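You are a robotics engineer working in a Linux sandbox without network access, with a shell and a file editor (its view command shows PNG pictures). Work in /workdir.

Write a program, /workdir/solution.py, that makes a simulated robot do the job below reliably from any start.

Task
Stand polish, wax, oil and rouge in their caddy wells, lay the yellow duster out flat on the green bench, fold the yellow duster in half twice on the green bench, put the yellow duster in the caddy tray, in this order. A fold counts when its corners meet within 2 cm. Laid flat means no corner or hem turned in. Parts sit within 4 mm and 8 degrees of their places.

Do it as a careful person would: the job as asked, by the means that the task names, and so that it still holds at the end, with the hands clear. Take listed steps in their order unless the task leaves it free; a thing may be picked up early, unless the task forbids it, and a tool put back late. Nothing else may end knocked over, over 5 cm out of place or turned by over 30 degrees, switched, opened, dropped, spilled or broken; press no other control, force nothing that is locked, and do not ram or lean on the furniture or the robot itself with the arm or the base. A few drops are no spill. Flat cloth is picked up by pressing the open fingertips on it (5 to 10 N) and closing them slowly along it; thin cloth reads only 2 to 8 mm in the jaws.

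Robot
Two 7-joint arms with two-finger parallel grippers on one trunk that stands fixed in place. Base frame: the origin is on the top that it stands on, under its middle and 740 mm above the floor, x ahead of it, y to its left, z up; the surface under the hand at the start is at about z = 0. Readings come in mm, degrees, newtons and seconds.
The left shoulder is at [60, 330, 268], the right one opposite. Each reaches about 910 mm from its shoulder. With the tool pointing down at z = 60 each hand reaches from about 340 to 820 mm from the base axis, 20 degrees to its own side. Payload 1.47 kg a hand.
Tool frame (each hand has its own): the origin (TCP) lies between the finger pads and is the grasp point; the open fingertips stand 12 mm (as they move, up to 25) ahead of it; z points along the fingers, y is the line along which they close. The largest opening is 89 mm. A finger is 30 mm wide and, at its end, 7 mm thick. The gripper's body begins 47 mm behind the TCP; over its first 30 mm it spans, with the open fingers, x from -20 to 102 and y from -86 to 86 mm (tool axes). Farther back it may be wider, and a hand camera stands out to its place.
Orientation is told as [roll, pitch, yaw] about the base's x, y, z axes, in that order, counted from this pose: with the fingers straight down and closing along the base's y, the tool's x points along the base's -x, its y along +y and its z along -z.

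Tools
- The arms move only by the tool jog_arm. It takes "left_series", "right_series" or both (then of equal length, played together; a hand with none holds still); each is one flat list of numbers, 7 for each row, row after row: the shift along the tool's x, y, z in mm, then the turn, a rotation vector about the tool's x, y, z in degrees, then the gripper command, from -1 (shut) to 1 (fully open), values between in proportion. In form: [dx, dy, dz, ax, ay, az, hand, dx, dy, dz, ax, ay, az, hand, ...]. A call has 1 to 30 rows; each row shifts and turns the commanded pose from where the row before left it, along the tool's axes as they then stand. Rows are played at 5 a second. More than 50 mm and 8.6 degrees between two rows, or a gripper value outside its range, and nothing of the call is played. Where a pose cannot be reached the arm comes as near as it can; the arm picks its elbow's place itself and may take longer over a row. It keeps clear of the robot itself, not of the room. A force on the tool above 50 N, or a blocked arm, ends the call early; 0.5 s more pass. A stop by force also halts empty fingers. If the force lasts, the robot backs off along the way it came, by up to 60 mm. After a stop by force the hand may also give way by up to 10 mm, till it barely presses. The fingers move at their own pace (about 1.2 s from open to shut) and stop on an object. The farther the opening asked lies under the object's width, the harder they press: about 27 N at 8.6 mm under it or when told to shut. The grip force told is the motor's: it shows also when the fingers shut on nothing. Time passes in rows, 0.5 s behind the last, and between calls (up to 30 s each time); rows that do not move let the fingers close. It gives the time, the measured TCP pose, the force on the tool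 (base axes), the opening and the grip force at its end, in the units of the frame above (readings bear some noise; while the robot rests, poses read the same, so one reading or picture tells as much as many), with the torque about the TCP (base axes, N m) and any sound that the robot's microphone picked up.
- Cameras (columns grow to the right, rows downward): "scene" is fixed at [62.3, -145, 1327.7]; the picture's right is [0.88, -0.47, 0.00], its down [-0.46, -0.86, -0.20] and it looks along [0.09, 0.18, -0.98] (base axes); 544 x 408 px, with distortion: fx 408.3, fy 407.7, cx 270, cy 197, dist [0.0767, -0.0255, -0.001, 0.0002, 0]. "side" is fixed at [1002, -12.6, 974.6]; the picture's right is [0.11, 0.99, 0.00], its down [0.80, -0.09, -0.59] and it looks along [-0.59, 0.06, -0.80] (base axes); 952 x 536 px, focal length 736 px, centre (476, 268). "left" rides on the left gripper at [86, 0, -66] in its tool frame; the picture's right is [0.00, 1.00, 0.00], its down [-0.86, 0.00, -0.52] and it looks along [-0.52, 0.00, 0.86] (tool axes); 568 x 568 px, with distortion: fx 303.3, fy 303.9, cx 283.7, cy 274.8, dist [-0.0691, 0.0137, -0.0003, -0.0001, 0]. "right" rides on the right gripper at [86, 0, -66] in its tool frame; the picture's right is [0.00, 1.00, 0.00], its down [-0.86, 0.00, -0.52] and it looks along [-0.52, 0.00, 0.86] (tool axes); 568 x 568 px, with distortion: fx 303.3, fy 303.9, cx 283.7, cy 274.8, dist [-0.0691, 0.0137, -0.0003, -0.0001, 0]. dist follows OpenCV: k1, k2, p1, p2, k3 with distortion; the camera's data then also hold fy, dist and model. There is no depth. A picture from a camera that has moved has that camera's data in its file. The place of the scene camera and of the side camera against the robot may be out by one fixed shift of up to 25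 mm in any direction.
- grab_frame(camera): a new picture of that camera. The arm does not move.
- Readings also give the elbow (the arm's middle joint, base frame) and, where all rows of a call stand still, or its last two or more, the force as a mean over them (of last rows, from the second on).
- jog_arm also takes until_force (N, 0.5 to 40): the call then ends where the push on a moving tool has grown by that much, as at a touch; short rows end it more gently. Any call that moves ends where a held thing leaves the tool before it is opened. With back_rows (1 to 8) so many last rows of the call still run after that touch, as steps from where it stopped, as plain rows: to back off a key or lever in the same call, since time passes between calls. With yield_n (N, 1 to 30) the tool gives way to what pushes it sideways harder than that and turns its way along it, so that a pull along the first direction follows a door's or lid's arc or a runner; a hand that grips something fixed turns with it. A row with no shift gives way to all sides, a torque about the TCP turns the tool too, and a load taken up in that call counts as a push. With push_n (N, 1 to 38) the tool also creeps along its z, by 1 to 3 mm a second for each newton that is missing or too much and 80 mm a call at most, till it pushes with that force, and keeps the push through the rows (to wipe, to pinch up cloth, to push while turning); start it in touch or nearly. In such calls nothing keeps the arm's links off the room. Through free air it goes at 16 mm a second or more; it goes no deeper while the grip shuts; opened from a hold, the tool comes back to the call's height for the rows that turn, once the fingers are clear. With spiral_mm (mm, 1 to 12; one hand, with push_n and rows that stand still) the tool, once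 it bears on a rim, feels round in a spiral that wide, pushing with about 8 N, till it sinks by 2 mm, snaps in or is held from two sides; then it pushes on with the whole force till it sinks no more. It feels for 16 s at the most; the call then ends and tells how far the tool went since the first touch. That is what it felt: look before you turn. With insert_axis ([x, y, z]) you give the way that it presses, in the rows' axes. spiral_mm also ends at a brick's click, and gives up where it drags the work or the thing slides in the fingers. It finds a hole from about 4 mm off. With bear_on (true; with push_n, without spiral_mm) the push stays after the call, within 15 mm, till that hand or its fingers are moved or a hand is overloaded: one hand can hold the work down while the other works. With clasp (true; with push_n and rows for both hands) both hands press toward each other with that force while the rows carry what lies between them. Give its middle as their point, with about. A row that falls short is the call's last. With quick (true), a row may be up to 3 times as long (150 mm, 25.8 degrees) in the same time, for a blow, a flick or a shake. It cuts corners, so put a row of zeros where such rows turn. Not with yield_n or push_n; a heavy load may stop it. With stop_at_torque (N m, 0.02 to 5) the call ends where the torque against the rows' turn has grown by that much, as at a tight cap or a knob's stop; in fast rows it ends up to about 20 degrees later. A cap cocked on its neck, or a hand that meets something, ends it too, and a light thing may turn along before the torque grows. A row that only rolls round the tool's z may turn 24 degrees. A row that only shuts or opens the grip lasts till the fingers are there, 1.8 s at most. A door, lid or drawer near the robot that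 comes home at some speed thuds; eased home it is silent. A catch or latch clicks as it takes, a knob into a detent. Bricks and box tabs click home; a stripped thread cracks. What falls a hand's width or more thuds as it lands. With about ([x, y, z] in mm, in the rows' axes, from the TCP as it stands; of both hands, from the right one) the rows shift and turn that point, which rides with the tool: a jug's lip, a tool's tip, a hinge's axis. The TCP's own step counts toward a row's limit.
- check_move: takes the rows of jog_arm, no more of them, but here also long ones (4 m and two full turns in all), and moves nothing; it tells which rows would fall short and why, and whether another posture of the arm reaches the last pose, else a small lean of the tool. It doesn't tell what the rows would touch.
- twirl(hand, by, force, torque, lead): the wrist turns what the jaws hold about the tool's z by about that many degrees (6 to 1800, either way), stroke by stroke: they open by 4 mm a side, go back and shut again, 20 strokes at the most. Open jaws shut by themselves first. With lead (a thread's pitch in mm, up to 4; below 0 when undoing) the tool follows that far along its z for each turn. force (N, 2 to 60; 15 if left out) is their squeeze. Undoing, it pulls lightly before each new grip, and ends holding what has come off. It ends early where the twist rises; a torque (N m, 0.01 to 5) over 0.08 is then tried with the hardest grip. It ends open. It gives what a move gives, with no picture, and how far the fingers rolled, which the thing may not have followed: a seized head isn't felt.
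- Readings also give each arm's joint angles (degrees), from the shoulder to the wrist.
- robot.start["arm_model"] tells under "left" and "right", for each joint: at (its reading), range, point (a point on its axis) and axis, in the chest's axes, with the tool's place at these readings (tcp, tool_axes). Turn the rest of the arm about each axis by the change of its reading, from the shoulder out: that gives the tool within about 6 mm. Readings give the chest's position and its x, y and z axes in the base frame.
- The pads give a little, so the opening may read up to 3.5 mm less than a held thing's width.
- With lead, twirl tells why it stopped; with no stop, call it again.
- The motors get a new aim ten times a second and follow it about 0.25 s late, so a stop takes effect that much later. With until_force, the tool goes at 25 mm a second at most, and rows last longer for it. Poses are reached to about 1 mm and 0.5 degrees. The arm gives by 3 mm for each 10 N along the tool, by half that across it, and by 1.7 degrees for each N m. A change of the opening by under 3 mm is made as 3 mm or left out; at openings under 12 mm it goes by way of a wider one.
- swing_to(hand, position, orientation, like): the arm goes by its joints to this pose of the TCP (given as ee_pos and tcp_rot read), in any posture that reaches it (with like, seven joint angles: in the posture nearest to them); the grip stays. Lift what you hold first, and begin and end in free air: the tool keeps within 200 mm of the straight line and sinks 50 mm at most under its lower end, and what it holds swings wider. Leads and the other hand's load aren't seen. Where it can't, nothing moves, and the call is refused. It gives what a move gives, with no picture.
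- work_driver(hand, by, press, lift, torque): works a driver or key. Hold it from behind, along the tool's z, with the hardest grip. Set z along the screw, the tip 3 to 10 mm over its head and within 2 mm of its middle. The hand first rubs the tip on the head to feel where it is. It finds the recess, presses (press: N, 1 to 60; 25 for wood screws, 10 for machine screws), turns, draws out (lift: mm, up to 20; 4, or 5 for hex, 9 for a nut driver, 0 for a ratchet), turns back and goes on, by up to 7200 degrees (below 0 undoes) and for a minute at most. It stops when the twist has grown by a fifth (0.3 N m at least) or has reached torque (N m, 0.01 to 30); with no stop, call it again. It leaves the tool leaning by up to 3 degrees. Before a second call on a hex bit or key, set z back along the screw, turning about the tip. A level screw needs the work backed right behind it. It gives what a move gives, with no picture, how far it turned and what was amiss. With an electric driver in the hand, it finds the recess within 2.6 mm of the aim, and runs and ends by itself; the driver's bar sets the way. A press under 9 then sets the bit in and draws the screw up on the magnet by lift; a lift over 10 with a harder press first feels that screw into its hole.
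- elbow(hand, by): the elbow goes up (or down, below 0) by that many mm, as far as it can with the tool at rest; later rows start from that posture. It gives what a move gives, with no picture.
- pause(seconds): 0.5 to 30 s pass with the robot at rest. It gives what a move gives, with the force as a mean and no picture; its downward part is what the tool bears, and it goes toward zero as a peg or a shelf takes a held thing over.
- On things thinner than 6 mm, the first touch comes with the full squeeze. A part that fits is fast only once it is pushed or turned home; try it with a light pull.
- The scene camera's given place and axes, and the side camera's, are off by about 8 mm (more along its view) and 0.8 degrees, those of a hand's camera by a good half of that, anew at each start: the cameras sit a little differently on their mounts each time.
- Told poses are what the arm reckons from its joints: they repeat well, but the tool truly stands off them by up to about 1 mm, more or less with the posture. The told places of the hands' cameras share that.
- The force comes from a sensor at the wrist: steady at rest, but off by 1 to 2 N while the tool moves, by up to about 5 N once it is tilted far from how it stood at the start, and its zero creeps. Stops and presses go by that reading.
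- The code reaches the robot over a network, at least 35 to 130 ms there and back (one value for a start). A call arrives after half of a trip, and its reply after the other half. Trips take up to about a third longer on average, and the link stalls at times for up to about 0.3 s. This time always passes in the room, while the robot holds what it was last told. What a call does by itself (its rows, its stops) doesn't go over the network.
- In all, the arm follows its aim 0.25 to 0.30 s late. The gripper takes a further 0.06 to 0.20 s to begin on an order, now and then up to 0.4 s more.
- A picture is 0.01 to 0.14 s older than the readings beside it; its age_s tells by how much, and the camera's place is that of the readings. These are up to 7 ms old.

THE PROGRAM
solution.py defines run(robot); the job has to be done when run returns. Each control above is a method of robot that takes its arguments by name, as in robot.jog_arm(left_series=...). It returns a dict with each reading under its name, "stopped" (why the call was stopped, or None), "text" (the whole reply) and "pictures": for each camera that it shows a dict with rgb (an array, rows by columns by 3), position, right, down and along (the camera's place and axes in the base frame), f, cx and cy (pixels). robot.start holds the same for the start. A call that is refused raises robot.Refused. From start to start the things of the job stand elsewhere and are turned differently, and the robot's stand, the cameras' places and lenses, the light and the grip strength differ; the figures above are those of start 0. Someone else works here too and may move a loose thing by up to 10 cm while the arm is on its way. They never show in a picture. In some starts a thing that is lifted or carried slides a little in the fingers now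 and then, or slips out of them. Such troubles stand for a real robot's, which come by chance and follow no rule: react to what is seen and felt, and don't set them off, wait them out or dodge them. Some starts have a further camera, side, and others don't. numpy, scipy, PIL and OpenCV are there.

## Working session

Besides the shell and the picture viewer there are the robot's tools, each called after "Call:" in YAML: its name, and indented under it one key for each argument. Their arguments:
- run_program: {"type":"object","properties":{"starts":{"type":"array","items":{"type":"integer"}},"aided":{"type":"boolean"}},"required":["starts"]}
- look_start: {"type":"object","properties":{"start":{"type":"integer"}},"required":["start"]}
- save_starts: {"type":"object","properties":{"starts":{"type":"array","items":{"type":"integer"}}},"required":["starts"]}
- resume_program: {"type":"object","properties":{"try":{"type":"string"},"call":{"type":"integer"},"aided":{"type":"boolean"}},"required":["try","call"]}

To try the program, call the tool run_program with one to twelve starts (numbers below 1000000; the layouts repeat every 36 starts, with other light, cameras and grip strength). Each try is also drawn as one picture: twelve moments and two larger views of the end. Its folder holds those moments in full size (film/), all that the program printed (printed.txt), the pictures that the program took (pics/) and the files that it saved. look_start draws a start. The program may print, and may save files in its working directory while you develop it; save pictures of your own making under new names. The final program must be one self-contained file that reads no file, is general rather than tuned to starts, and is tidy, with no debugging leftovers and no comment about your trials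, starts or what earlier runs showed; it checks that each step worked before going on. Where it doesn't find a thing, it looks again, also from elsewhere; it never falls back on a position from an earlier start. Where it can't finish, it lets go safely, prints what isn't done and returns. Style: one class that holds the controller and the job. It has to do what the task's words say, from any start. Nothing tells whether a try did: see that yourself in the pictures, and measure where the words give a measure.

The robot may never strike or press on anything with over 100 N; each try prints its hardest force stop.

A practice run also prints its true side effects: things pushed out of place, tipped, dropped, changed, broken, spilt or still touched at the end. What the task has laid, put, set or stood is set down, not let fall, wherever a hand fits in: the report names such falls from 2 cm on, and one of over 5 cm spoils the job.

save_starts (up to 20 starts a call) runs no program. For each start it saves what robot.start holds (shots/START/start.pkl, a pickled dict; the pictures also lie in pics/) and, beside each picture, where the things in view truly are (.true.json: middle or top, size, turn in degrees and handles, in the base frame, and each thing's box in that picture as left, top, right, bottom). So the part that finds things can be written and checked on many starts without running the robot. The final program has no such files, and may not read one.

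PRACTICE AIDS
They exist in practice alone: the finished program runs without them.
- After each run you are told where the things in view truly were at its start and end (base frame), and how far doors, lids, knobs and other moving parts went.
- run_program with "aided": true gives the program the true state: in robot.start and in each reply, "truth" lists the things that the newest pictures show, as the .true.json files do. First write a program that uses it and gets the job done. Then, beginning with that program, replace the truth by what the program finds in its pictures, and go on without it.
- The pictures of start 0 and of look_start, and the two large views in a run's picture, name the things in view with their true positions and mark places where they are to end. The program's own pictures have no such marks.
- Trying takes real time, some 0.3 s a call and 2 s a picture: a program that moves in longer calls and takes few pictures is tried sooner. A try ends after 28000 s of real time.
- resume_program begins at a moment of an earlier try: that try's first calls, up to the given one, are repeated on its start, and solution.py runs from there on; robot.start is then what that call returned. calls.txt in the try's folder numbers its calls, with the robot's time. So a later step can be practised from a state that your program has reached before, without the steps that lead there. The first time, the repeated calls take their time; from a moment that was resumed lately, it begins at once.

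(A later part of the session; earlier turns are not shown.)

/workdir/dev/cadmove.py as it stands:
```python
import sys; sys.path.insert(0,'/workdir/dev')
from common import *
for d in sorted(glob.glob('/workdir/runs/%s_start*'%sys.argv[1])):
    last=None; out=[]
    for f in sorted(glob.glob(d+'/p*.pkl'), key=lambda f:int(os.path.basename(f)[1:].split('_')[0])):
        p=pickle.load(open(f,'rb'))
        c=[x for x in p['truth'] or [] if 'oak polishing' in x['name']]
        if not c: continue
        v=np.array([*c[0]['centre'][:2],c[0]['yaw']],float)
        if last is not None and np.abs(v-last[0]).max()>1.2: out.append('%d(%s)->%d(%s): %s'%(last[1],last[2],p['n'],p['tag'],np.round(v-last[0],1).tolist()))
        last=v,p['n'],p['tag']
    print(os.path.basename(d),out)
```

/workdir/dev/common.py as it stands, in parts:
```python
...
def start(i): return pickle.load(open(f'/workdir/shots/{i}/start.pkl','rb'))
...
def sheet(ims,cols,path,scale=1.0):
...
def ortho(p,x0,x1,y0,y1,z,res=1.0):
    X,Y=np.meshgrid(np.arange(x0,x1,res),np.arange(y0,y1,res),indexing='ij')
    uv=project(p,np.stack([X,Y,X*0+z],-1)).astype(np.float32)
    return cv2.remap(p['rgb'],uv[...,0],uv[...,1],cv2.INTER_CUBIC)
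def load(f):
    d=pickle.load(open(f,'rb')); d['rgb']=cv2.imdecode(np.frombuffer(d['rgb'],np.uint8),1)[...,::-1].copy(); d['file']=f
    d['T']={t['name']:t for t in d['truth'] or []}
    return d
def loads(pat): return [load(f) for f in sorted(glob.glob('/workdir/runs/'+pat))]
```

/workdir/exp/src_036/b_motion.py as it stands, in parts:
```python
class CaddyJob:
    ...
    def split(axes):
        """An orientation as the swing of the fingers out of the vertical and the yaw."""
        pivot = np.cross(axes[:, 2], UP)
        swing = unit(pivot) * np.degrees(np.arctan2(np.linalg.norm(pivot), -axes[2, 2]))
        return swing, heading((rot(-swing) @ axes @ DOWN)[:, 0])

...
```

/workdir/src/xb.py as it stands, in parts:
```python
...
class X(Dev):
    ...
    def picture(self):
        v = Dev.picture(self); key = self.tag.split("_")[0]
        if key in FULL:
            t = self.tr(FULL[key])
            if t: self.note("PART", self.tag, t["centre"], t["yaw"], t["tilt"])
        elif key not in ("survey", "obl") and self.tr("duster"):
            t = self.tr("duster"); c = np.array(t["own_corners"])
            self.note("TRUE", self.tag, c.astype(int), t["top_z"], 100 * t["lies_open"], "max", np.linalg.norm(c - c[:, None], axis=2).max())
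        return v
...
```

Call:
resume_program:
  try: "041_start52"
  call: 174
  aided: true

```text
start 52: the program ran to its end; ended at 412 s after 11 calls; force stops 0; side effects: duster on the floor; picture: runs/043_start52/film.png
truly, at the start (base frame, mm): small oil bottle middle [512.0, 170.0, 53.0], turned 90.0 degrees; brass polish bottle middle [262.0, 147.0, 57.0], turned 59.0 degrees; wax tin middle [377.0, 197.0, 34.0], turned -95.0 degrees; red rouge bar middle [487.0, 70.0, 12.0], turned -166.0 degrees; yellow duster middle [396.0, -53.0, 20.0], its own corners [[435.0, -5.0, 1.0], [504.0, -101.0, 1.0], [390.0, -11.0, 38.0], [333.0, 52.0, 1.0]], 23% lying open; green bench top [200.0, 195.0, 0.0], turned -90.0 degrees; caddy tray top [429.0, 351.0, 14.0], turned 90.0 degrees; oak polishing caddy middle [400.0, 351.0, 25.0], turned 90.0 degrees; polishing board middle [400.0, 295.0, 5.0], turned 90.0 degrees
truly, at the end (base frame, mm): small oil bottle middle [290.0, 380.0, 58.0], turned -150.0 degrees; brass polish bottle middle [290.0, 265.0, 62.0], turned -176.0 degrees; wax tin middle [290.0, 328.0, 39.0], turned 92.0 degrees; red rouge bar middle [291.0, 435.0, 49.0], turned -90.0 degrees; yellow duster middle [592.0, -99.0, -731.0], its own corners [[516.0, 71.0, -739.0], [506.0, -255.0, -737.0], [707.0, -253.0, -728.0], [627.0, 31.0, -739.0]], 57% lying open; green bench top [200.0, 195.0, 0.0], turned -90.0 degrees; caddy tray top [429.0, 351.0, 14.0], turned 90.0 degrees; polishing board middle [400.0, 295.0, 5.0], turned 90.0 degrees; oak polishing caddy middle [400.0, 351.0, 25.0], turned 90.0 degrees
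```

```bash
cd /workdir; cat runs/043_start52/log.txt | cut -c1-200; python3 - <<'EOF'
import sys; sys.path.insert(0,'/workdir/dev')
from common import *
ims=[]
for d in loads('043_start52/p*.pkl'):
    ims.append(cv2.resize(np.ascontiguousarray(d['rgb'][0:240,200:480]),None,fx=2,fy=2,interpolation=cv2.INTER_CUBIC))
sheet(ims,3,'/workdir/viz/o.png',1.0)
EOF
```

```text
[1 403s 1r] snap a [[421, 76, 1], [435, -256, 7], [623, -228, 21], [600, 72, 10]] 35.0 0.7
[3 405s 8r] snap b [[462, 89, 1], [516, -237, 7], [627, -182, -199], [560, 125, -132]] 9.0 0.5
[5 406s 13r] snap c [[516, 70, -739], [506, -255, -737], [707, -253, -728], [627, 31, -739]] -702.0 0.6
[7 407s 17r] snap d [[516, 71, -739], [506, -255, -737], [707, -253, -728], [627, 31, -739]] -703.0 0.6
[9 409s 19r] snap e [[516, 71, -739], [506, -255, -737], [707, -253, -728], [627, 31, -739]] -703.0 0.6
[11 412s 23r] snap f [[516, 71, -739], [506, -255, -737], [707, -253, -728], [627, 31, -739]] -703.0 0.6
```

View /workdir/viz/o.png

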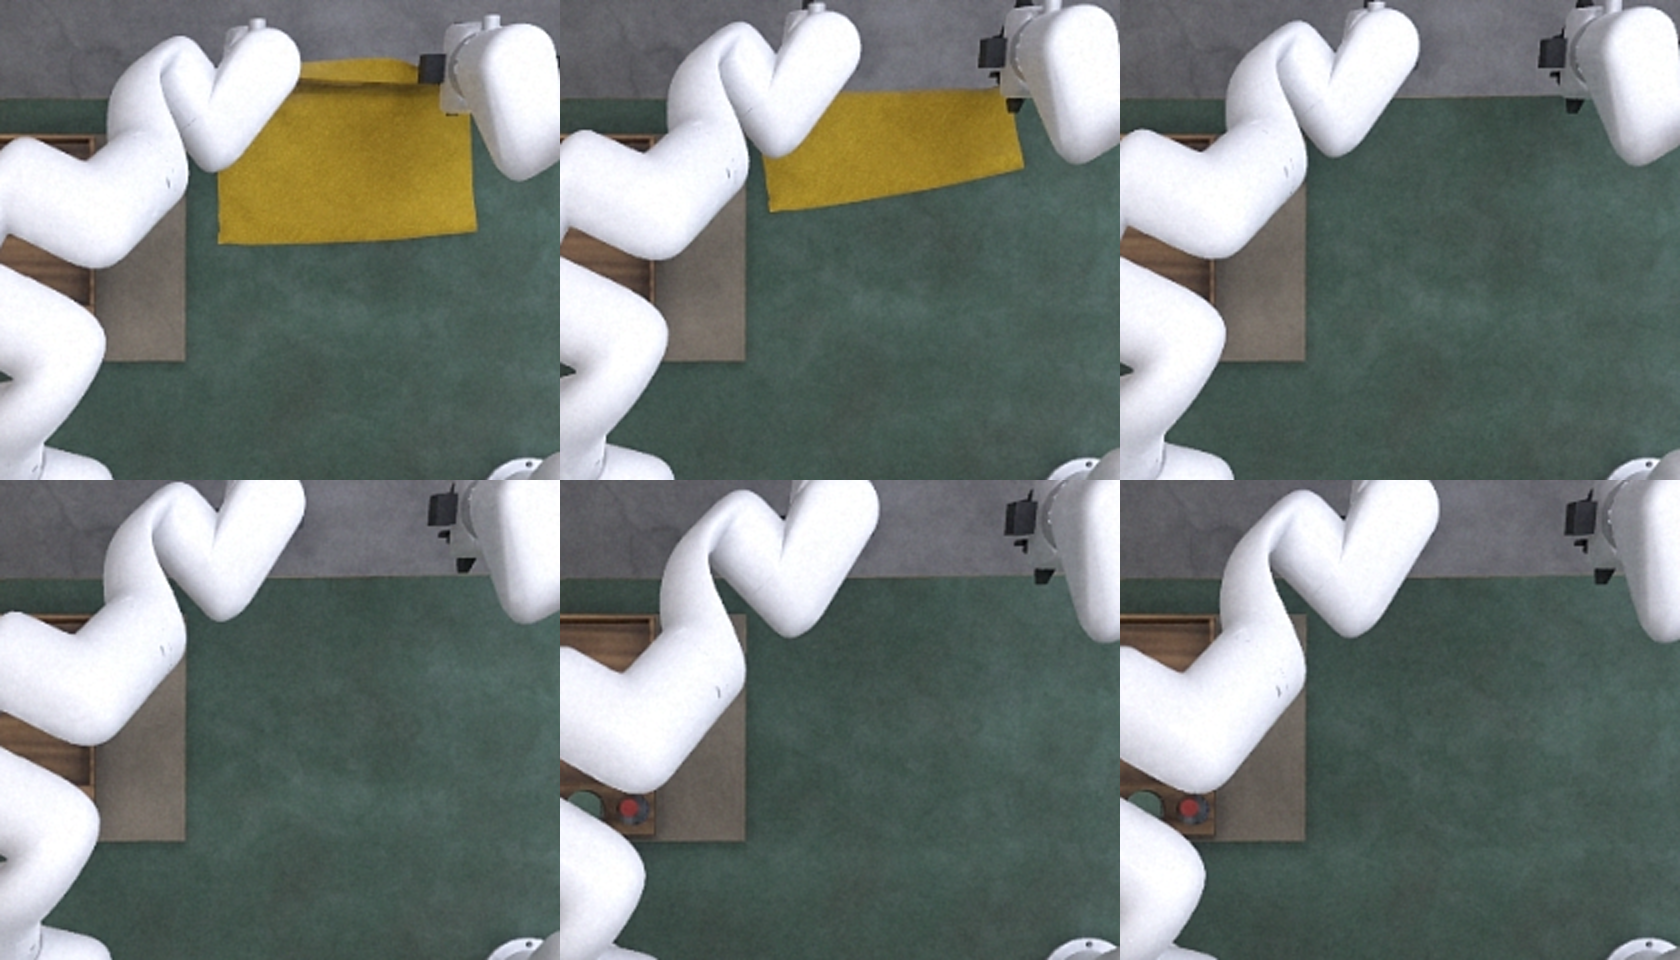

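```bash
cd /workdir; python3 - <<'EOF'
import pickle,numpy as np
for s in range(36):
    d=pickle.load(open(f'shots/{s}/start.pkl','rb')); p=d['pictures']['scene']
    print(s,np.round(p['position']),np.round(p['along'],2),np.round(p['right'],2),round(p['f']),p['rgb'].shape[:2],'side' in d['pictures'])
EOF
cat dev/common.py; sed -n 1,60p src/c2_parts.py | grep -n "def " ; grep -n "def " src/c2_parts.py src/d_parts.py
```

```text
0 [  62. -145. 1328.] [ 0.09  0.18 -0.98] [ 0.88 -0.47  0.  ] 408 (408, 544) True
1 [ 365.  214. 1356.] [-0.18 -0.04 -0.98] [-0.24  0.97  0.  ] 444 (408, 544) True
2 [ 289.   78. 1353.] [-0.07  0.03 -1.  ] [0.37 0.93 0.  ] 383 (408, 544) True
3 [ 403.  188. 1339.] [-0.05 -0.12 -0.99] [-0.93  0.37  0.  ] 558 (408, 544) True
4 [  76.   39. 1343.] [ 0.1   0.12 -0.99] [ 0.75 -0.66  0.  ] 306 (408, 544) True
5 [  73. -106. 1338.] [ 0.11  0.16 -0.98] [ 0.84 -0.54  0.  ] 457 (408, 544) True
6 [ -21.   26. 1338.] [ 0.21  0.15 -0.97] [ 0.59 -0.81  0.  ] 419 (408, 544) True
7 [ 457.   77. 1300.] [-0.17  0.05 -0.98] [0.3  0.95 0.  ] 400 (408, 544) True
8 [ 431. -187. 1257.] [-0.21  0.14 -0.97] [0.56 0.83 0.  ] 334 (408, 544) True
9 [ -34.  302. 1358.] [ 0.15 -0.11 -0.98] [-0.57 -0.82  0.  ] 312 (408, 544) True
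10 [  20. -245. 1283.] [ 0.16  0.29 -0.94] [ 0.88 -0.48  0.  ] 470 (408, 544) True
11 [ 183.  -76. 1344.] [-0.01  0.16 -0.99] [1.   0.09 0.  ] 363 (408, 544) True
12 [ 224. -140. 1300.] [ 0.01  0.21 -0.98] [ 1.   -0.05  0.  ] 392 (408, 544) True
13 [ -64. -108. 1304.] [ 0.14  0.12 -0.98] [ 0.65 -0.76  0.  ] 391 (408, 544) True
14 [  38.  154. 1336.] [ 0.12 -0.   -0.99] [-0.04 -1.    0.  ] 498 (408, 544) True
15 [ -45.    6. 1346.] [ 0.1   0.05 -0.99] [ 0.49 -0.87  0.  ] 395 (408, 544) True
16 [ -67.  143. 1343.] [ 0.18  0.13 -0.98] [ 0.6 -0.8  0. ] 510 (408, 544) True
17 [ 127. -184. 1316.] [ 0.06  0.2  -0.98] [ 0.96 -0.28  0.  ] 441 (408, 544) True
18 [ 597.   77. 1277.] [-0.27  0.03 -0.96] [0.12 0.99 0.  ] 493 (408, 544) True
19 [ 224. -133. 1315.] [-0.07  0.17 -0.98] [0.93 0.37 0.  ] 321 (408, 544) True
20 [ 540.  251. 1288.] [-0.22 -0.06 -0.97] [-0.25  0.97  0.  ] 430 (408, 544) True
21 [ -75.   66. 1351.] [ 0.08  0.08 -0.99] [ 0.67 -0.74  0.  ] 448 (408, 544) True
22 [ 230. -222. 1304.] [-0.04  0.14 -0.99] [0.95 0.31 0.  ] 400 (408, 544) True
23 [ -39.  -76. 1315.] [ 0.11  0.08 -0.99] [ 0.56 -0.83  0.  ] 368 (408, 544) True
24 [ -60.  221. 1341.] [ 0.21  0.1  -0.97] [ 0.43 -0.9   0.  ] 516 (408, 544) True
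25 [ 249.  -39. 1337.] [ 0.13  0.04 -0.99] [ 0.29 -0.96  0.  ] 558 (408, 544) True
26 [ 460.   -6. 1302.] [-0.2  -0.07 -0.98] [-0.33  0.94  0.  ] 460 (408, 544) True
27 [  54.   10. 1336.] [ 0.13  0.14 -0.98] [ 0.73 -0.68  0.  ] 427 (408, 544) True
28 [ 526.  118. 1285.] [-0.12 -0.1  -0.99] [-0.65  0.76  0.  ] 558 (408, 544) True
29 [ 357.  237. 1338.] [-0.19 -0.07 -0.98] [-0.35  0.94  0.  ] 423 (408, 544) True
30 [ 343.  198. 1332.] [-0.1  -0.01 -0.99] [-0.11  0.99  0.  ] 462 (408, 544) True
31 [ 607.  188. 1250.] [-0.35 -0.04 -0.94] [-0.12  0.99  0.  ] 450 (408, 544) True
32 [ 172. -114. 1337.] [ 0.03  0.19 -0.98] [ 0.99 -0.13  0.  ] 412 (408, 544) True
33 [ -42.   29. 1350.] [ 0.06  0.11 -0.99] [ 0.89 -0.46  0.  ] 357 (408, 544) True
34 [ 538.  111. 1282.] [-0.14 -0.1  -0.98] [-0.6  0.8  0. ] 558 (408, 544) True
35 [ 576.  144. 1289.] [-0.27 -0.18 -0.95] [-0.55  0.83  0.  ] 458 (408, 544) True
import pickle, json, glob, os, numpy as np, cv2
from PIL import Image
def start(i): return pickle.load(open(f'/workdir/shots/{i}/start.pkl','rb'))
def truth(i):
    T={}
    for f in glob.glob(f'/workdir/shots/{i}/pics/*.true.json'):
        for t in json.load(open(f))['things']: T[t['name']]=t
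    return T
def sheet(ims,cols,path,scale=1.0):
    ims=[cv2.resize(i,None,fx=scale,fy=scale,interpolation=cv2.INTER_AREA if scale<1 else cv2.INTER_CUBIC) for i in ims]
    h=max(i.shape[0] for i in ims); w=max(i.shape[1] for i in ims)
    rows=(len(ims)+cols-1)//cols
    S=np.zeros((rows*h,cols*w,3),np.uint8)
    for k,i in enumerate(ims):
        if i.ndim==2: i=np.dstack([i]*3)
        S[k//cols*h:k//cols*h+i.shape[0],k%cols*w:k%cols*w+i.shape[1]]=i
    Image.fromarray(S).save(path)
from scipy.spatial.transform import Rotation
DOWN=np.diag([-1.,1,-1])
def rot(v): return Rotation.from_rotvec(np.asarray(v,float),degrees=True).as_matrix()
def project(p,P):
    C=np.array([p['right'],p['down'],p['along']]); q=(P-p['position'])@C.T
    x=q[...,0]/q[...,2];y=q[...,1]/q[...,2]
    d=p.get('dist'); 
    if d is None: d=[0]*5
    r=x*x+y*y;k=1+r*(d[0]+r*(d[1]+r*d[4]))
    u=x*k+2*d[2]*x*y+d[3]*(r+2*x*x);v=y*k+d[2]*(r+2*y*y)+2*d[3]*x*y
    return np.stack([p['f']*u+p['cx'],p.get('fy',p['f'])*v+p['cy']],-1)
def ortho(p,x0,x1,y0,y1,z,res=1.0):
    X,Y=np.meshgrid(np.arange(x0,x1,res),np.arange(y0,y1,res),indexing='ij')
    uv=project(p,np.stack([X,Y,X*0+z],-1)).astype(np.float32)
    return cv2.remap(p['rgb'],uv[...,0],uv[...,1],cv2.INTER_CUBIC)
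def load(f):
    d=pickle.load(open(f,'rb')); d['rgb']=cv2.imdecode(np.frombuffer(d['rgb'],np.uint8),1)[...,::-1].copy(); d['file']=f
    d['T']={t['name']:t for t in d['truth'] or []}
    return d
def loads(pat): return [load(f) for f in sorted(glob.glob('/workdir/runs/'+pat))]
4:    def paints(colours):
24:    def mesh(name):
39:    def surface(self, name, pose):
42:    def borders(self, view, name, pose):
src/c2_parts.py:4:    def paints(colours):
src/c2_parts.py:24:    def mesh(name):
src/c2_parts.py:39:    def surface(self, name, pose):
src/c2_parts.py:42:    def borders(self, view, name, pose):
src/c2_parts.py:61:    def find_borders(self, views, name, pose, reach):
src/c2_parts.py:63:        def contrast(inner, outer):
src/c2_parts.py:76:    def match(self, views, name, pose, reach=1):
src/c2_parts.py:82:    def fit_part(self, views, name, pose, spread=(20, 20, 8, 14, 14, 20), reaches=(12, 8, 5, 3, 2), frame=np.eye(3)):
src/c2_parts.py:86:        def moved(values):
src/c2_parts.py:90:        def misfit(values):
src/c2_parts.py:103:    def key_places(self, views, name, lying):
src/c2_parts.py:117:    def find_part(self, views, name):
src/d_parts.py:3:    def leaning(self, point, axes):
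src/d_parts.py:14:    def look_from(self, eye, target, yaw):
src/d_parts.py:20:    def survey(self, wide=False):
src/d_parts.py:44:    def find_parts(self, wanted):
src/d_parts.py:53:    def in_well(self, name, pose):
src/d_parts.py:59:    def obstacles(self, poses):
src/d_parts.py:67:    def clearance(point, axes, opening, obstacles):
src/d_parts.py:75:    def grasp(self, name, pose, spin, pitch):
src/d_parts.py:85:    def plan_grasp(self, name, poses):
src/d_parts.py:113:    def nudge(self, name, pose, others):
src/d_parts.py:125:    def take(self, name, poses):
src/d_parts.py:156:    def tug_duster(self, place, poses):
src/d_parts.py:175:    def check_part(self, view, name, hold):
src/d_parts.py:192:    def lift_over(self, name, poses, place, axes):
src/d_parts.py:205:    def release(self, width):
src/d_parts.py:213:    def seat(self, name, poses, hold):
src/d_parts.py:217:        def over_well(height):
src/d_parts.py:234:        def depth():
src/d_parts.py:246:    def set_in_tray(self, name, poses, hold):
src/d_parts.py:248:        def stance():
src/d_parts.py:270:    def back_off(self):
src/d_parts.py:280:    def fill_wells(self):
```

```bash
cd /workdir; cat src/d_parts.py
```

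```text
    # ---------------------------------------------------------------- handling the parts

    def leaning(self, point, axes):
        """The left hand's pose, leant as far as is needed to keep the elbow off the wall and the wrist in reach."""
        point = np.asarray(point, float)
        degree = rot(np.cross(UP, unit((point - SHOULDER["left"]) * [1, 1, 0])))
        for _ in range(40):
            if self.elbow_lean("left", point, axes) > ELBOW_LEAN:
                axes = degree @ axes
            elif self.arm_shape("left", point, axes)[2] > REACH[1] - 8:
                axes = degree.T @ axes
        return point, axes

    def look_from(self, eye, target, yaw):
        point, axes = self.viewpoint(eye, target, yaw)
        self.move({"left": [(self.off_wall("left", point, axes), axes, OPEN)], "right": [self.park("right")]})
        self.straighten("left")
        return self.picture()

    def survey(self, wide=False):
        """Pictures of the bench from three sides, or more; finds the caddy in them."""
        self.mark("survey")
        stands = [([400, -60, 420], [380, 180, 30], 90), ([560, 230, 410], [370, 190, 30], 180), ([400, 420, 420], [390, 200, 30], 270)]
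        if wide:
            stands += [([380, 260, 520], [380, 400, 30], 90), ([380, 120, 480], [380, -60, 30], 270), ([350, 150, 480], [420, 120, 30], 30)]
        views = [self.look_from(*stand) for stand in stands]
        for guess in (self.caddy, *map(self.find_caddy, views)):
            if guess is None:
                continue
            caddy, mount, share = self.fit_caddy(views, guess, calibrate=self.caddy is None)
            self.note("caddy", caddy, mount, 100 * share)
            if share > 0.5:
                if self.caddy is None:
                    near = self.look_from(self.on_caddy(caddy, [20, 0], 250), self.on_caddy(caddy, [-80, 0]), 200)
                    self.mount = mount
                    caddy, self.mount, _ = self.fit_caddy([*views, near], caddy, calibrate=True, reaches=(6, 4, 3, 2, 2))
                    self.note("calibrated", caddy, self.mount)
                self.caddy = caddy
                return views
        if not wide:
            return self.survey(True)
        raise Hitch("the caddy is nowhere to be seen")

    def find_parts(self, wanted):
        """Poses of the parts, looking from more sides unless the wanted ones show at once."""
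        for wide in (False, True):
            views = self.survey(wide)
            poses = {name: self.find_part(views, name) for name in PARTS}
            if all(poses[name] is not None for name in wanted):
                break
        return {name: pose for name, pose in poses.items() if pose is not None}

    def in_well(self, name, pose):
        if pose is None:
            return False
        middle = pose[0] + 35 * pose[1][:, 2] - self.on_caddy(self.caddy, WELLS[name], CADDY_FLOOR + 35)
        return np.linalg.norm(middle[:2]) < 8 and abs(middle[2]) < 11 and abs(pose[1][2, 2]) > 0.95

    def obstacles(self, poses):
        """Points on these parts, on the caddy and on the foot of the left arm."""
        pillar = [[*(SHOULDER["left"][:2] + radius * toward(angle)), height]
                  for angle in range(-120, 121, 10) for radius, height in ((68, 10), (55, 50), (55, 90), (55, 130))]
        return np.concatenate([self.on_caddy(self.caddy, self.caddy_edges()[0]), pillar,
                               *(self.surface(name, pose) for name, pose in poses.items())])

    @staticmethod
    def clearance(point, axes, opening, obstacles):
        """The least gap between the points and the hand, on its way in along its z."""
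        x, y, z = ((obstacles - point) @ axes).T
        y = np.abs(y) - opening / 2
        finger = np.max([np.abs(x) - 15, -y, y - 9 - 0.7 * np.maximum(-z, 0), z - FINGERTIP], 0)
        body = np.max([x - 102, -x - np.where(z < -77, 45, 20), y + opening / 2 - 86, z + 47], 0)
        return np.minimum(finger, body).min()

    def grasp(self, name, pose, spin, pitch):
        """Tool pose and width for a grip, spun about the part's axis and pitched away from it."""
        part, (foot, frame) = PARTS[name], pose
        axes = frame @ rot([0, 0, spin]) @ rot([0, pitch, 0]) @ DOWN
        width = 36 if name == "rouge" and spin % 180 else part["width"]
        point = foot + frame[:, 2] * np.interp(abs(pitch), (0, 45), (part["grip"], max(0.53 * part["profile"][-1][0], 32)))
        lowest = (point + (FINGERTIP + 2) * axes[:, 2])[2] - 13 * abs(axes[2, 0]) - (width / 2 + 20) * abs(axes[2, 1])
        back = max(self.surface(name, pose)[:, 2].min() + 2 - lowest, 0) / max(-axes[2, 2], 0.1)
        return point - back * axes[:, 2], axes, width, back

    def plan_grasp(self, name, poses):
        """Spin and pitch of the best grip: along the part if it can be, else so that it can be stood up."""
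        pose, plans = poses[name], []
        others = self.obstacles({other: at for other, at in poses.items() if other != name})
        if pose[1][2, 2] > 0.75:
            choices = [(spin, pitch) for spin in range(0, 360, 90 if name == "rouge" else 10) for pitch in (0, 20, 35, 50)]
        else:
            level = np.degrees(np.arctan2(pose[1][2, 1], pose[1][2, 0]))
            level = 90 * round(level / 90) if name == "rouge" else level
            choices = [(level + (pitch < 0) * 180, pitch) for pitch in (55, 65, 72, 90, 105, 120, -60, -75, -90, -105, -120)]
        for spin, pitch in choices:
            point, axes, width, back = self.grasp(name, pose, spin, pitch)
            roll = abs(self.roll_at("left", point, axes))
            if roll > 168 or back > 24 or not self.can_reach("left", point, axes):
                continue
            gap = min(self.clearance(point, axes, width + 15, others), 3 + self.clearance(point, axes, 200, self.surface(name, pose)),
                      point[2] - 47 * axes[2, 2] + min(102 * axes[2, 0], -20 * axes[2, 0]) - 9)
            regrips = 0 if pitch == 0 and width == PARTS[name]["width"] else 1 if 0 <= pitch < 80 else 2
            tilt = np.linalg.norm(self.split(axes)[0])
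            cost = 30 * regrips + 8 * max(6 - gap, 0) - min(gap, 20) + 0.02 * roll + 0.3 * max(roll - 130, 0) + 0.1 * tilt + self.rng.uniform(0, 2)
            plans.append((cost, spin, pitch, gap))
        self.note("plans", name, sorted(plans)[:2])
        if not plans or min(plans)[3] < self.rng.uniform(-3, 1):
            if pose[1][2, 2] < 0.75:
                self.nudge(name, pose, others)
            raise Hitch(f"there was no room to grip the {name}")
        return min(plans)[1:3]

    def nudge(self, name, pose, others):
        """Draw a lying part away from what hems it in, with the fingertips astride its top."""
        body, tree = self.surface(name, pose), cKDTree(others[:, :2])
        way = max(toward(np.arange(0, 360, 30)).T, key=lambda way: sum(tree.query(body[:, :2] + far * way)[0].min() for far in (6, 14, 24)))
        point, width = np.r_[(pose[0] + 35 * pose[1][:, 2])[:2], body[:, 2].max() + FINGERTIP], max(PARTS[name]["width"] - 18, 4)
        axes = min((tool(heading(pose[1][:, 2]) + turn) for turn in (0, 180)), key=lambda axes: abs(self.roll_at("left", point, axes)))
        self.note("nudge", name, point, way)
        self.go("left", (*self.leaning([*point[:2], 240], axes), width), self.leaning(point + 12 * UP, axes))
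        self.go("left", (self.pos("left") - 36 * UP,), step=3, until_force=3)
        self.go("left", (self.pos("left") + [*(28 * way), 0],), (None, None, None, 2), step=4, push_n=4)
        self.go("left", (self.pos("left") + 15 * UP,), step=4, yield_n=30)

    def take(self, name, poses):
        """Grip the part; returns how it lies in the hand: its foot in the tool's frame and the pitch."""
        spin, pitch = self.plan_grasp(name, poses)
        point, axes, width, _ = self.grasp(name, poses[name], spin, pitch)
        hover = point - 75 * axes[:, 2]
        self.go("left", (*self.leaning([*hover[:2], 240], axes), OPEN))
        self.straighten("left")
        self.go("left", self.leaning(hover, axes))
        self.mark(name + "_hover")
        view = self.picture()
        tilt = 0.1 if poses[name][1][2, 2] > 0.999 else 3
        pose = self.fit_part([view], name, poses[name], (10, 10, 1.5, tilt, tilt, 10), (16, 10, 6, 4, 3))
        share = self.match([view], name, pose, 3)
        self.note("hover", name, pose[0], 100 * pose[1][:, 2], 100 * share)
        if share < 0.4 or np.linalg.norm(pose[0] - poses[name][0]) > 14:
            raise Hitch(f"the {name} is no longer where it was")
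        point, axes, width, _ = self.grasp(name, pose, spin, pitch)
        sweep = np.array([[[x, side * y, FINGERTIP] for x in range(-18, 19, 4)] for y in width / 2 + np.arange(4, 23, 3) for side in (1, -1)])
        colours = self.sample(view["image"], self.project(view, point + sweep @ axes.T))
        self.note("cloth under fingers", int(np.sum((self.yellowness(colours) > 0.5) & (colours[..., 1] > 65))))
        if np.sum((self.yellowness(colours) > 0.5) & (colours[..., 1] > 65)) > 2 and self.tug_duster(point[:2], poses):
            raise Hitch(f"the duster lay against the {name}")
        self.go("left", (None, None, width + 15, 2), self.leaning(point - 45 * axes[:, 2], axes), step=20)
        if self.go("left", (point, axes), step=5, until_force=6):
            raise Hitch(f"the hand met something on its way to the {name}")
        self.go("left", (None, None, width - 8, 4), (None, None, None, 2))
        self.note("gripped", name, self.opening("left"), self.pos("left"), self.force("left"))
        if not -5 < self.opening("left") - width < 3:
            raise Hitch(f"the {name} is not square in the jaws")
        return (pose[0] - self.pos("left")) @ self.ori("left") * [1, 0, 1], pitch, width

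    def tug_duster(self, place, poses):
        """Pull the duster a little away from this place; False if there is nowhere to take hold of it."""
        self.mark("tug")
        view = self.look_from([max(place[0], 380), place[1] - 20, 420], [*(place - [0, 50]), 0], 180)
        ring = self.outline(view, 8)
        if ring is None or np.linalg.norm(ring - place, axis=1).min() > 60:
            return False
        obstacles = self.obstacles(poses)
        inner = ring + 18 * across(unit(np.roll(ring, -5, 0) - np.roll(ring, 5, 0)))
        for grip in sorted(inner[::6], key=lambda grip: np.linalg.norm(grip - place)):
            point = np.array([*grip, FINGERTIP])
            for yaw in (90, 135, 180, 225):
                if self.can_reach("left", point, tool(yaw)) and self.clearance(point, tool(yaw), BITE, obstacles) > 12:
                    end = np.clip(grip + 110 * unit(unit(grip - place) - [0, 1]), [250, -250], [500, np.inf])
                    self.pinch({"left": (grip, yaw)}, BITE)
                    self.go("left", ([*end, 60],), (None, None, BITE + 10, 3), ([*end, 180],), step=20)
                    return True
        return False

    def check_part(self, view, name, hold):
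        """How the part lies in the hand by now."""
        foot, pitch, width = hold
        if abs(self.opening("left") - width) > 5.5:
            raise Hitch(f"the {name} has left the hand")
        point, axes = self.pos("left"), self.ori("left")
        spin = 0 if width == PARTS[name]["width"] else 90
        start = point + axes @ foot, axes @ DOWN @ rot([0, -pitch, 0]) @ rot([0, 0, spin])
        pose = self.fit_part([view], name, start, (4, 0.7, 8, 0.7, 8, 0.7), (24, 14, 8, 5, 4), axes)
        share, top = self.match([view], name, pose, 4), pose[1][:, 2] @ axes
        seen = (pose[0] - point) @ axes * [1, 0, 1], np.degrees(np.arctan2(top[0], -top[2])), width
        self.note("in hand", name, "was", hold, "seen", seen, 100 * share)
        if share < 0.4:
            return hold
        slid = np.linalg.norm(seen[0] - foot) > 3 or abs(seen[1] - pitch) > 3
        return seen if slid else ((foot + seen[0]) / 2, pitch, width)

    def lift_over(self, name, poses, place, axes):
        """Take what the hand holds to this place, no higher than the way asks for."""
        point, now = self.pos("left"), self.ori("left")
        points = self.obstacles({other: at for other, at in poses.items() if other != name})
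        way = np.linspace(point[:2], place, 40)
        aside = np.linalg.norm(points[:, None, :2] - way, axis=2).min(1)
        reach = np.linalg.norm(self.surface(name, poses[name])[:, :2] - point[:2], axis=1).max()
        hang = point[2] - self.surface(name, poses[name])[:, 2].min()
        tops = points[:, 2] + np.where(aside < reach + 15, hang, np.where(aside < 70, FINGERTIP + 8, 0))
        height = max(CADDY_TOP + hang, tops[aside < 135].max(initial=0), point[2]) + 16
        self.go("left", (point + 14 * UP,), self.leaning([*point[:2], height], now), self.leaning([*place, height], axes), step=25)
        self.straighten("left")

    def release(self, width):
        """Open the jaws and draw the hand off what it has set down."""
        point, axes = self.pos("left"), self.ori("left")
        clear = point - 50 * axes[:, 2]
        self.go("left", (None, None, min(width + 16, OPEN), 4), self.leaning(clear, axes), self.leaning(clear + 45 * UP, axes), step=20)
        yaw = self.split(axes)[1]
        self.go("left", (*self.leaning([max(clear[0], 340), clear[1], 260], tool(yaw)), OPEN))

    def seat(self, name, poses, hold):
        """Stand the part in its well."""
        self.lift_over(name, poses, self.on_caddy(self.caddy, WELLS[name] + [80, 0])[:2], tool(270 + self.caddy[2]))

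        def over_well(height):
            axes = tool(270 + self.caddy[2]) @ rot([0, hold[1], 0])
            return self.on_caddy(self.caddy, WELLS[name], height) - axes @ hold[0], axes

        point, axes = over_well(CADDY_TOP + 17)
        self.go("left", ([*self.pos("left")[:2], point[2]], axes), (point, axes), (None, None, None, 2), step=25)
        self.mark(name + "_held")
        view = self.picture()
        hold = self.check_part(view, name, hold)
        caddy, _, share = self.fit_caddy([view], self.caddy, reaches=(18, 10, 6, 4, 4), turn=0.3)
        self.note("well", self.on_caddy(caddy, WELLS[name]), "was", self.on_caddy(self.caddy, WELLS[name]), 100 * share)
        if share < 0.35:
            raise Hitch("the caddy is no longer where it was")
        self.caddy = caddy
        self.go("left", over_well(CADDY_TOP + 7), step=10)
        self.go("left", over_well(CADDY_FLOOR - 8), step=4, until_force=4)

        def depth():
            return CADDY_TOP - (self.pos("left") + self.ori("left") @ hold[0])[2]

        self.note("down", name, depth(), self.force("left"))
        for spiral in (4, 7):
            if depth() < 20:
                self.go("left", (None, None, None, 3), push_n=8, spiral_mm=spiral)
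                self.note("spiral", name, depth(), self.force("left"))
        if depth() < 12:
            raise Hitch(f"the {name} does not go into its well")
        self.release(hold[2])

    def set_in_tray(self, name, poses, hold):
        """Stand the part in the tray, or lay it there so that the next grip can stand it up."""
        def stance():
            pitch = hold[1]
            axes = tool(self.caddy[2] + (90 if standing or pitch > 0 else 270)) @ rot([0, pitch - (0 if standing else 90 * np.sign(pitch)), 0])
            bottom = self.surface(name, (axes @ hold[0], axes @ DOWN @ rot([0, -pitch, 0]) @ rot([0, 0, spin])))[:, 2].min()
            return np.array([*place, CADDY_FLOOR - bottom]), axes

        standing, spin = -15 < hold[1] < 80, 0 if hold[2] == PARTS[name]["width"] else 90
        others = self.obstacles({other: at for other, at in poses.items() if other != name})
        places = self.on_caddy(self.caddy, TRAY + np.outer([10, 45, -20], [1, 0]) + [0, -45 if standing else 35])[:, :2]
        place = max(places, key=lambda place: min(np.linalg.norm(others[:, :2] - place, axis=1).min(), 55))
        point, axes = stance()
        turn = self.split(axes)[1] - self.split(self.ori("left"))[1]
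        self.lift_over(name, poses, place, rot([0, 0, turn]) @ self.ori("left"))
        self.go("left", (point + 45 * UP, axes), (None, None, None, 2), step=20)
        self.mark(name + "_tray")
        hold = self.check_part(self.picture(), name, hold)
        point, axes = stance()
        self.go("left", (point + 14 * UP, axes), step=15)
        self.go("left", (point - 14 * UP,), step=3, until_force=3)
        self.note("tray", name, self.pos("left") - point, self.force("left"))
        self.release(hold[2])

    def back_off(self):
        """Put down in the tray whatever part the left hand has, and raise the hand."""
        width = self.opening("left")
        if width > self.grip["left"] + 3 and self.pos("left")[2] > 85:
            place = self.on_caddy(self.caddy, TRAY)[:2]
            height = max(self.pos("left")[2], 125)
            self.go("left", self.leaning([*self.pos("left")[:2], height], self.ori("left")), ([*place, height],), step=25)
            self.go("left", ([*place, CADDY_FLOOR + FINGERTIP],), step=4, until_force=3)
        self.release(width if width > self.grip["left"] + 3 else self.grip["left"] - 16)

    def fill_wells(self):
        """Stand the parts in their wells, in order; returns those that are not there in the end."""
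        tries = dict.fromkeys(PARTS, 0)
        while True:
            hopeful = [name for name in PARTS if tries[name] < 12]
            poses = self.poses = self.find_parts(hopeful)
            missing = [name for name in PARTS if not self.in_well(name, poses.get(name))]
            name = next((name for name in missing if name in hopeful), None)
            if name is None:
                return missing
            tries[name] += 1
            if name not in poses:
                tries[name] += 4
                continue
            try:
                hold = self.take(name, poses)
                if hold[1] == 0 and hold[2] == PARTS[name]["width"]:
                    self.seat(name, poses, hold)
                else:
                    self.set_in_tray(name, poses, hold)
            except Hitch as hitch:
                self.note("HITCH", hitch)
                self.persist(self.back_off)
```

```bash
cd /workdir; grep -E "^(33[5-9]|34[0-2]) " runs/041_start41/moves.txt | python3 -c "
import sys,re
for l in sys.stdin:
    m=re.findall(r'\((\[.*?\]), (\[.*?\]), (\[.*?\]), ([\d.]+), (\[.*?\])\)',l); print(l[:60].split('(')[0],[(x[0],x[3],x[4]) for x in m])"; ls runs/041_start41/film; python3 - <<'EOF'
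import sys; sys.path.insert(0,'/workdir/dev')
from common import *
d=loads('041_start41/p329*')[0]
im=ortho(d,230,630,-320,100,0,0.5)
Image.fromarray(im).save('/workdir/viz/o.png')
EOF
```

```text
335 855.7 jog_arm None  [('[552.3, 0.8, 26.2]', '3.6', '[-1.3, 1.3, 8.9]'), ('[307.3, -27.5, 26.1]', '2.4', '[0.8, -2.4, 8.6]')]
336 856.5 jog_arm None  [('[549.2, 2.0, 52.6]', '3.6', '[-1.5, 1.1, -0.9]'), ('[306.1, -28.0, 58.0]', '2.4', '[0.3, -0.3, -0.1]')]
337 860.2 jog_arm None  [('[386.3, -13.1, 371.5]', '3.6', '[-1.3, 0.8, -1.0]'), ('[386.5, -250.2, 369.6]', '2.4', '[0.1, 0.0, 0.0]')]
338 861.5 jog_arm stopped in row 4  [('[386.1, -6.3, 370.8]', '3.6', '[-1.1, -0.9, -0.1]'), ('[386.3, -256.2, 369.8]', '2.4', '[0.3, 1.5, 0.1]')]
339 868.2 jog_arm None  [('[600.4, -6.8, 46.5]', '3.6', '[-0.7, 0.1, -1.0]'), ('[601.4, -253.4, 48.1]', '2.4', '[0.1, 0.7, 0.4]')]
340 869.2 jog_arm None  [('[617.9, -6.5, 37.4]', '3.6', '[-0.3, 0.3, -0.7]'), ('[618.1, -253.0, 38.5]', '2.4', '[0.0, 0.7, 0.1]')]
341 872.2 jog_arm None  [('[616.6, -8.6, 149.9]', '36.0', '[-0.5, 1.1, -0.9]'), ('[618.1, -252.0, 149.6]', '36.0', '[0.4, -0.5, 0.2]')]
342 876.3 jog_arm None  [('[332.9, -45.4, 479.3]', '88.8', '[-0.7, 1.0, -0.5]'), ('[370.8, -428.9, 260.5]', '88.8', '[-0.1, -0.2, 0.2]')]
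00_0s.png
01_27s.png
02_58s.png
03_122s.png
04_156s.png
05_206s.png
06_267s.png
07_337s.png
08_424s.png
09_594s.png
10_746s.png
11_922s.png
```

View /workdir/viz/o.png

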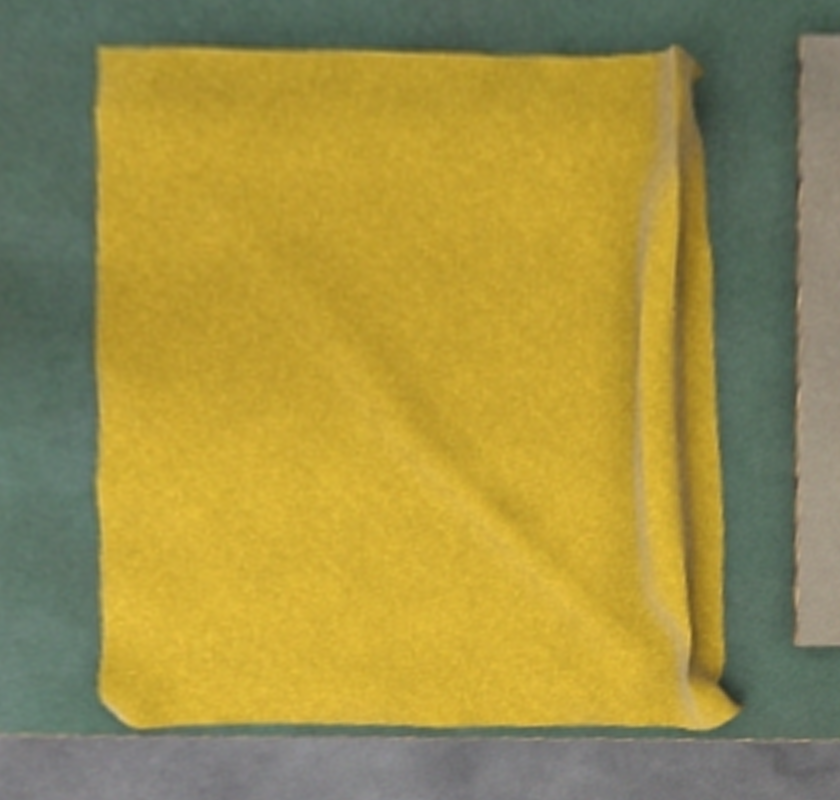

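```bash
cd /workdir; python3 dev/cadmove.py 025; for s in 41 45 49 51; do echo == $s; grep -E "^\[(3[4-9]|4[0-4]) " runs/041_start$s/log.txt | grep -E "wax|well|HITCH" | cut -c1-220; done; echo; grep -E "^\[(10[5-9]|11[0-9]|12[0-3]) " runs/041_start50/log.txt | cut -c1-250; grep -h " down wax" runs/041_*/log.txt runs/025_*/log.txt | cut -c1-100
```

```text
025_start1 []
025_start10 []
025_start11 ['39(wax_held)->48(survey): [-11.0, -4.0, 1.0]', '59(oil_held)->68(survey): [0.0, -6.0, 1.0]']
025_start13 []
025_start14 []
025_start15 ['78(rouge_held)->87(survey): [-4.0, -2.0, 2.0]']
025_start16 ['17(polish_held)->26(survey): [-2.0, -9.0, 0.0]', '38(wax_held)->47(survey): [-8.0, 0.0, 0.0]']
025_start19 ['114(wax_tray)->122(survey): [2.0, 22.0, 3.0]']
025_start3 []
025_start4 []
025_start7 ['92(wax_held)->101(survey): [1.0, -2.0, 0.0]', '148(oil_held)->157(survey): [1.0, -2.0, 0.0]']
025_start9 []
== 41
[34 76s 123r] gripped wax 47.1 [363.7, 139.2, 62.2] [0.1, 0.1, 0.3]
[37 84s 143r] PART wax_held [291.0, 280.0, 83.0] 166.0 1
[37 84s 143r] in hand wax was [[-1.1, 0.0, 52.7], 0, 48] seen [[-2.6, -0.0, 53.9], 2.0, 48] 77.9
[37 84s 143r] well [290.5, 277.1, 41.0] was [290.5, 278.0, 41.0] 79.2
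[39 87s 148r] down wax 6.7 [0.1, -0.1, -0.5]
[40 106s 196r] spiral wax 27.8 [3.0, 9.3, 6.9]
== 45
[36 74s 116r] gripped wax 47.6 [378.6, 154.7, 61.0] [-0.1, -0.2, 0.2]
[39 81s 130r] PART wax_held [292.0, 327.0, 83.0] 30.0 0
[39 81s 131r] in hand wax was [[-0.2, 0.0, 52.4], 0, 48] seen [[-2.0, 0.0, 52.1], 1.5, 48] 87.0
[39 81s 131r] well [291.9, 328.1, 41.0] was [291.8, 328.3, 41.0] 73.9
[41 83s 136r] down wax 2.6 [-0.5, -0.1, -1.0]
[42 97s 171r] spiral wax 28.6 [4.7, -6.1, 8.0]
== 49
[35 72s 120r] gripped wax 47.3 [532.5, 97.5, 55.3] [0.0, -0.1, 0.4]
[38 80s 139r] PART wax_held [291.0, 329.0, 83.0] 33.0 1
[38 80s 139r] in hand wax was [[0.4, -0.0, 51.5], 0, 48] seen [[-0.7, 0.0, 51.5], 1.8, 48] 72.8
[38 80s 139r] well [290.3, 328.6, 41.0] was [290.4, 329.1, 41.0] 75.7
[40 82s 144r] down wax 2.7 [1.0, -1.4, -1.0]
[41 95s 176r] spiral wax 28.3 [1.1, -5.9, 10.8]
== 51
[34 72s 119r] gripped wax 47.7 [384.4, 144.6, 59.7] [-0.2, 0.0, 0.4]
[37 78s 132r] PART wax_held [291.0, 327.0, 83.0] 97.0 0
[37 78s 132r] in hand wax was [[0.2, -0.0, 51.2], 0, 48] seen [[-2.4, 0.0, 51.5], 2.3, 48] 65.4
[37 78s 132r] well [290.8, 328.7, 41.0] was [290.8, 328.5, 41.0] 78.2
[39 80s 137r] down wax 3.6 [-0.2, 0.0, -1.4]
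[40 97s 183r] spiral wax 28.1 [5.1, -4.1, 5.6]

[107 228s 370r] PART wax_hover [475.0, 140.0, 33.0] -73.0 90
[107 228s 370r] hover wax [451.7, 132.9, 31.8] [95.5, 29.2, 5.2] 80.7
[107 228s 370r] cloth under fingers 0
[110 236s 380r] gripped wax 47.5 [483.4, 142.2, 39.5] [0.0, 0.1, 0.3]
[113 244s 393r] PART wax_tray [439.0, 249.0, 84.0] 129.0 3
[113 244s 393r] in hand wax was [[-29.9, -0.0, 16.0], 72, 48] seen [[-31.8, -0.0, 13.5], 79.1, 48] 74.8
[115 247s 398r] tray wax [-0.7, -0.6, 4.7] [-0.3, -0.3, -0.2]
[41 82s 142r] down wax 1.5 [-0.1, -0.2, -0.3]
[78 156s 271r] down wax 1.7 [0.0, 0.1, -0.9]
[38 82s 140r] down wax 3.1 [0.0, -1.9, -0.4]
[39 87s 148r] down wax 6.7 [0.1, -0.1, -0.5]
[78 159s 272r] down wax 2.6 [-0.3, -0.6, -0.2]
[41 83s 136r] down wax 2.6 [-0.5, -0.1, -1.0]
[129 246s 400r] down wax 27.7 [0.1, -0.3, 0.3]
[38 85s 142r] down wax 27.5 [0.2, 0.0, 0.4]
[40 82s 144r] down wax 2.7 [1.0, -1.4, -1.0]
[135 290s 455r] down wax 2.9 [-0.4, -0.1, -1.3]
[39 80s 137r] down wax 3.6 [-0.2, 0.0, -1.4]
[42 92s 153r] down wax 27.3 [0.1, -0.3, 0.5]
[79 173s 331r] down wax 27.8 [0.5, -0.2, 0.5]
[93 189s 325r] down wax 27.4 [0.1, -0.2, 0.5]
[41 91s 184r] down wax 2.4 [0.3, -0.3, -0.7]
[56 122s 221r] down wax 3.0 [-0.7, -1.5, 0.3]
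[41 83s 168r] down wax 27.9 [1.4, -1.3, 0.7]
[40 98s 194r] down wax 2.8 [-0.4, 0.2, -0.9]
[136 321s 590r] down wax 21.7 [-0.4, -0.3, -1.1]
[59 133s 250r] down wax 1.5 [-0.7, -1.2, 0.4]
[39 87s 164r] down wax -0.2 [-0.4, -0.5, 0.3]
[94 204s 379r] down wax 2.4 [0.1, -0.3, -0.9]
[40 88s 167r] down wax 27.5 [-0.4, 0.4, 1.0]
```

```bash
cd /workdir; grep -E "^\[(345|358) " runs/041_start51/log.txt | cut -c1-250;  grep -E "^\[(324|337|413|427) " runs/041_start46/log.txt | cut -c1-250; grep -E "^\[(185|198) " runs/041_start51/log.txt | cut -c1-250; python3 - <<'EOF'
import sys; sys.path.insert(0,'/workdir/dev')
from common import *
ims=[]
for p in ['051:345','051:358','051:185','051:198','046:324','046:337','046:413','046:427']:
    s,n=p.split(':'); d=loads('041_start%d/p%s*'%(int(s),n))[0]; y=d['spot'][1]
    im=np.ascontiguousarray(ortho(d,225,625,y-200,y+200,2,1.0))
    cv2.putText(im,p,(5,20),0,0.6,(255,60,60),2)
    for c in d['T']['yellow duster']['own_corners']: cv2.circle(im,(int(c[1]-y+200),int(c[0]-225)),2,(255,0,0),-1)
    ims.append(im)
sheet(ims,4,'/workdir/viz/o.png',1.2)
EOF
```

```text
[345 848s 2822r] TRUE hauled [[254, 88, 1], [587, 83, 1], [587, -245, 3], [266, -243, 1]] 11.0 98.0 max 470.9
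[345 848s 2822r] flat? [[258.1, -244.0], [585.7, -244.1], [587.6, 84.8], [251.7, 87.3]] [331.3, 327.5, 328.9, 335.9] blunt 8.2 wavy 8.0 cover 101.9
[345 848s 2822r] FLAT
[358 877s 2892r] TRUE fold1 [[568, 88, 5], [562, 56, 3], [563, -239, 10], [560, -243, 12]] 18.0 52.0 max 331.2
[358 877s 2892r] folded [[398.0, -244.9], [564.9, -243.9], [568.0, 87.0], [404.4, 87.0]] excess [-1.4, 1.9, 1.0, 2.0] blunt 3.9 wavy 5.9
[358 877s 2892r] F2 [63, 10, 12]
[324 691s 1481r] TRUE hauled [[255, -249, 1], [256, 86, 2], [588, 86, 1], [585, -241, 17]] 17.0 99.0 max 472.3
[324 691s 1481r] flat? [[254.1, -249.0], [589.5, -247.1], [590.0, 84.8], [255.2, 85.5]] [334.5, 335.4, 331.9, 334.8] blunt 4.4 wavy 3.3 cover 102.8
[324 691s 1481r] FLAT
[337 725s 1688r] TRUE fold1 [[567, -250, 4], [567, 85, 1], [566, 87, 2], [562, -243, 19]] 19.0 50.0 max 337.0
[337 725s 1688r] folded [[401.6, -247.7], [567.4, -249.3], [567.8, 87.8], [402.3, 85.4]] excess [0.6, 0.7, 3.2, 7.1] blunt 3.6 wavy 5.4
[337 725s 1688r] F2 [57, 10, 12]
[413 927s 2640r] TRUE hauled [[255, -248, 1], [255, 86, 2], [591, 84, 1], [568, -232, 15]] 15.0 99.0 max 472.4
[413 927s 2640r] flat? [[254.8, -250.4], [582.2, -247.1], [589.4, 85.5], [254.4, 86.0]] [336.4, 327.4, 332.7, 335.1] blunt 8.6 wavy 8.4 cover 102.8
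[413 927s 2640r] FLAT
[427 962s 2764r] TRUE fold1 [[568, -249, 5], [570, 86, 1], [569, 87, 2], [546, -230, 17]] 17.0 51.0 max 336.0
[427 962s 2764r] folded [[403.1, -249.1], [567.1, -248.5], [568.9, 88.0], [403.4, 86.0]] excess [-1.1, 0.6, 5.1, 6.6] blunt 3.2 wavy 6.1
[427 962s 2764r] F2 [63, 10, 12]
[185 452s 1171r] TRUE hauled [[591, -262, 1], [260, -252, 10], [255, 74, 7], [585, 70, 1]] 10.0 99.0 max 475.2
[185 452s 1171r] flat? [[257.8, -250.3], [589.9, -261.4], [589.9, 73.0], [253.6, 75.8]] [326.1, 332.3, 334.4, 336.3] blunt 7.7 wavy 5.0 cover 102.1
[185 452s 1171r] FLAT
[198 479s 1243r] TRUE fold1 [[567, -246, 2], [566, -245, 1], [566, 88, 1], [543, 85, 3]] 30.0 50.0 max 334.0
[198 479s 1243r] folded [[399.4, -245.9], [565.4, -246.1], [564.9, 87.4], [399.1, 88.4]] excess [0.8, 1.0, 3.4, 4.2] blunt 7.6 wavy 16.9
[198 479s 1243r] CYCLE HITCH the duster's corners do not meet
```

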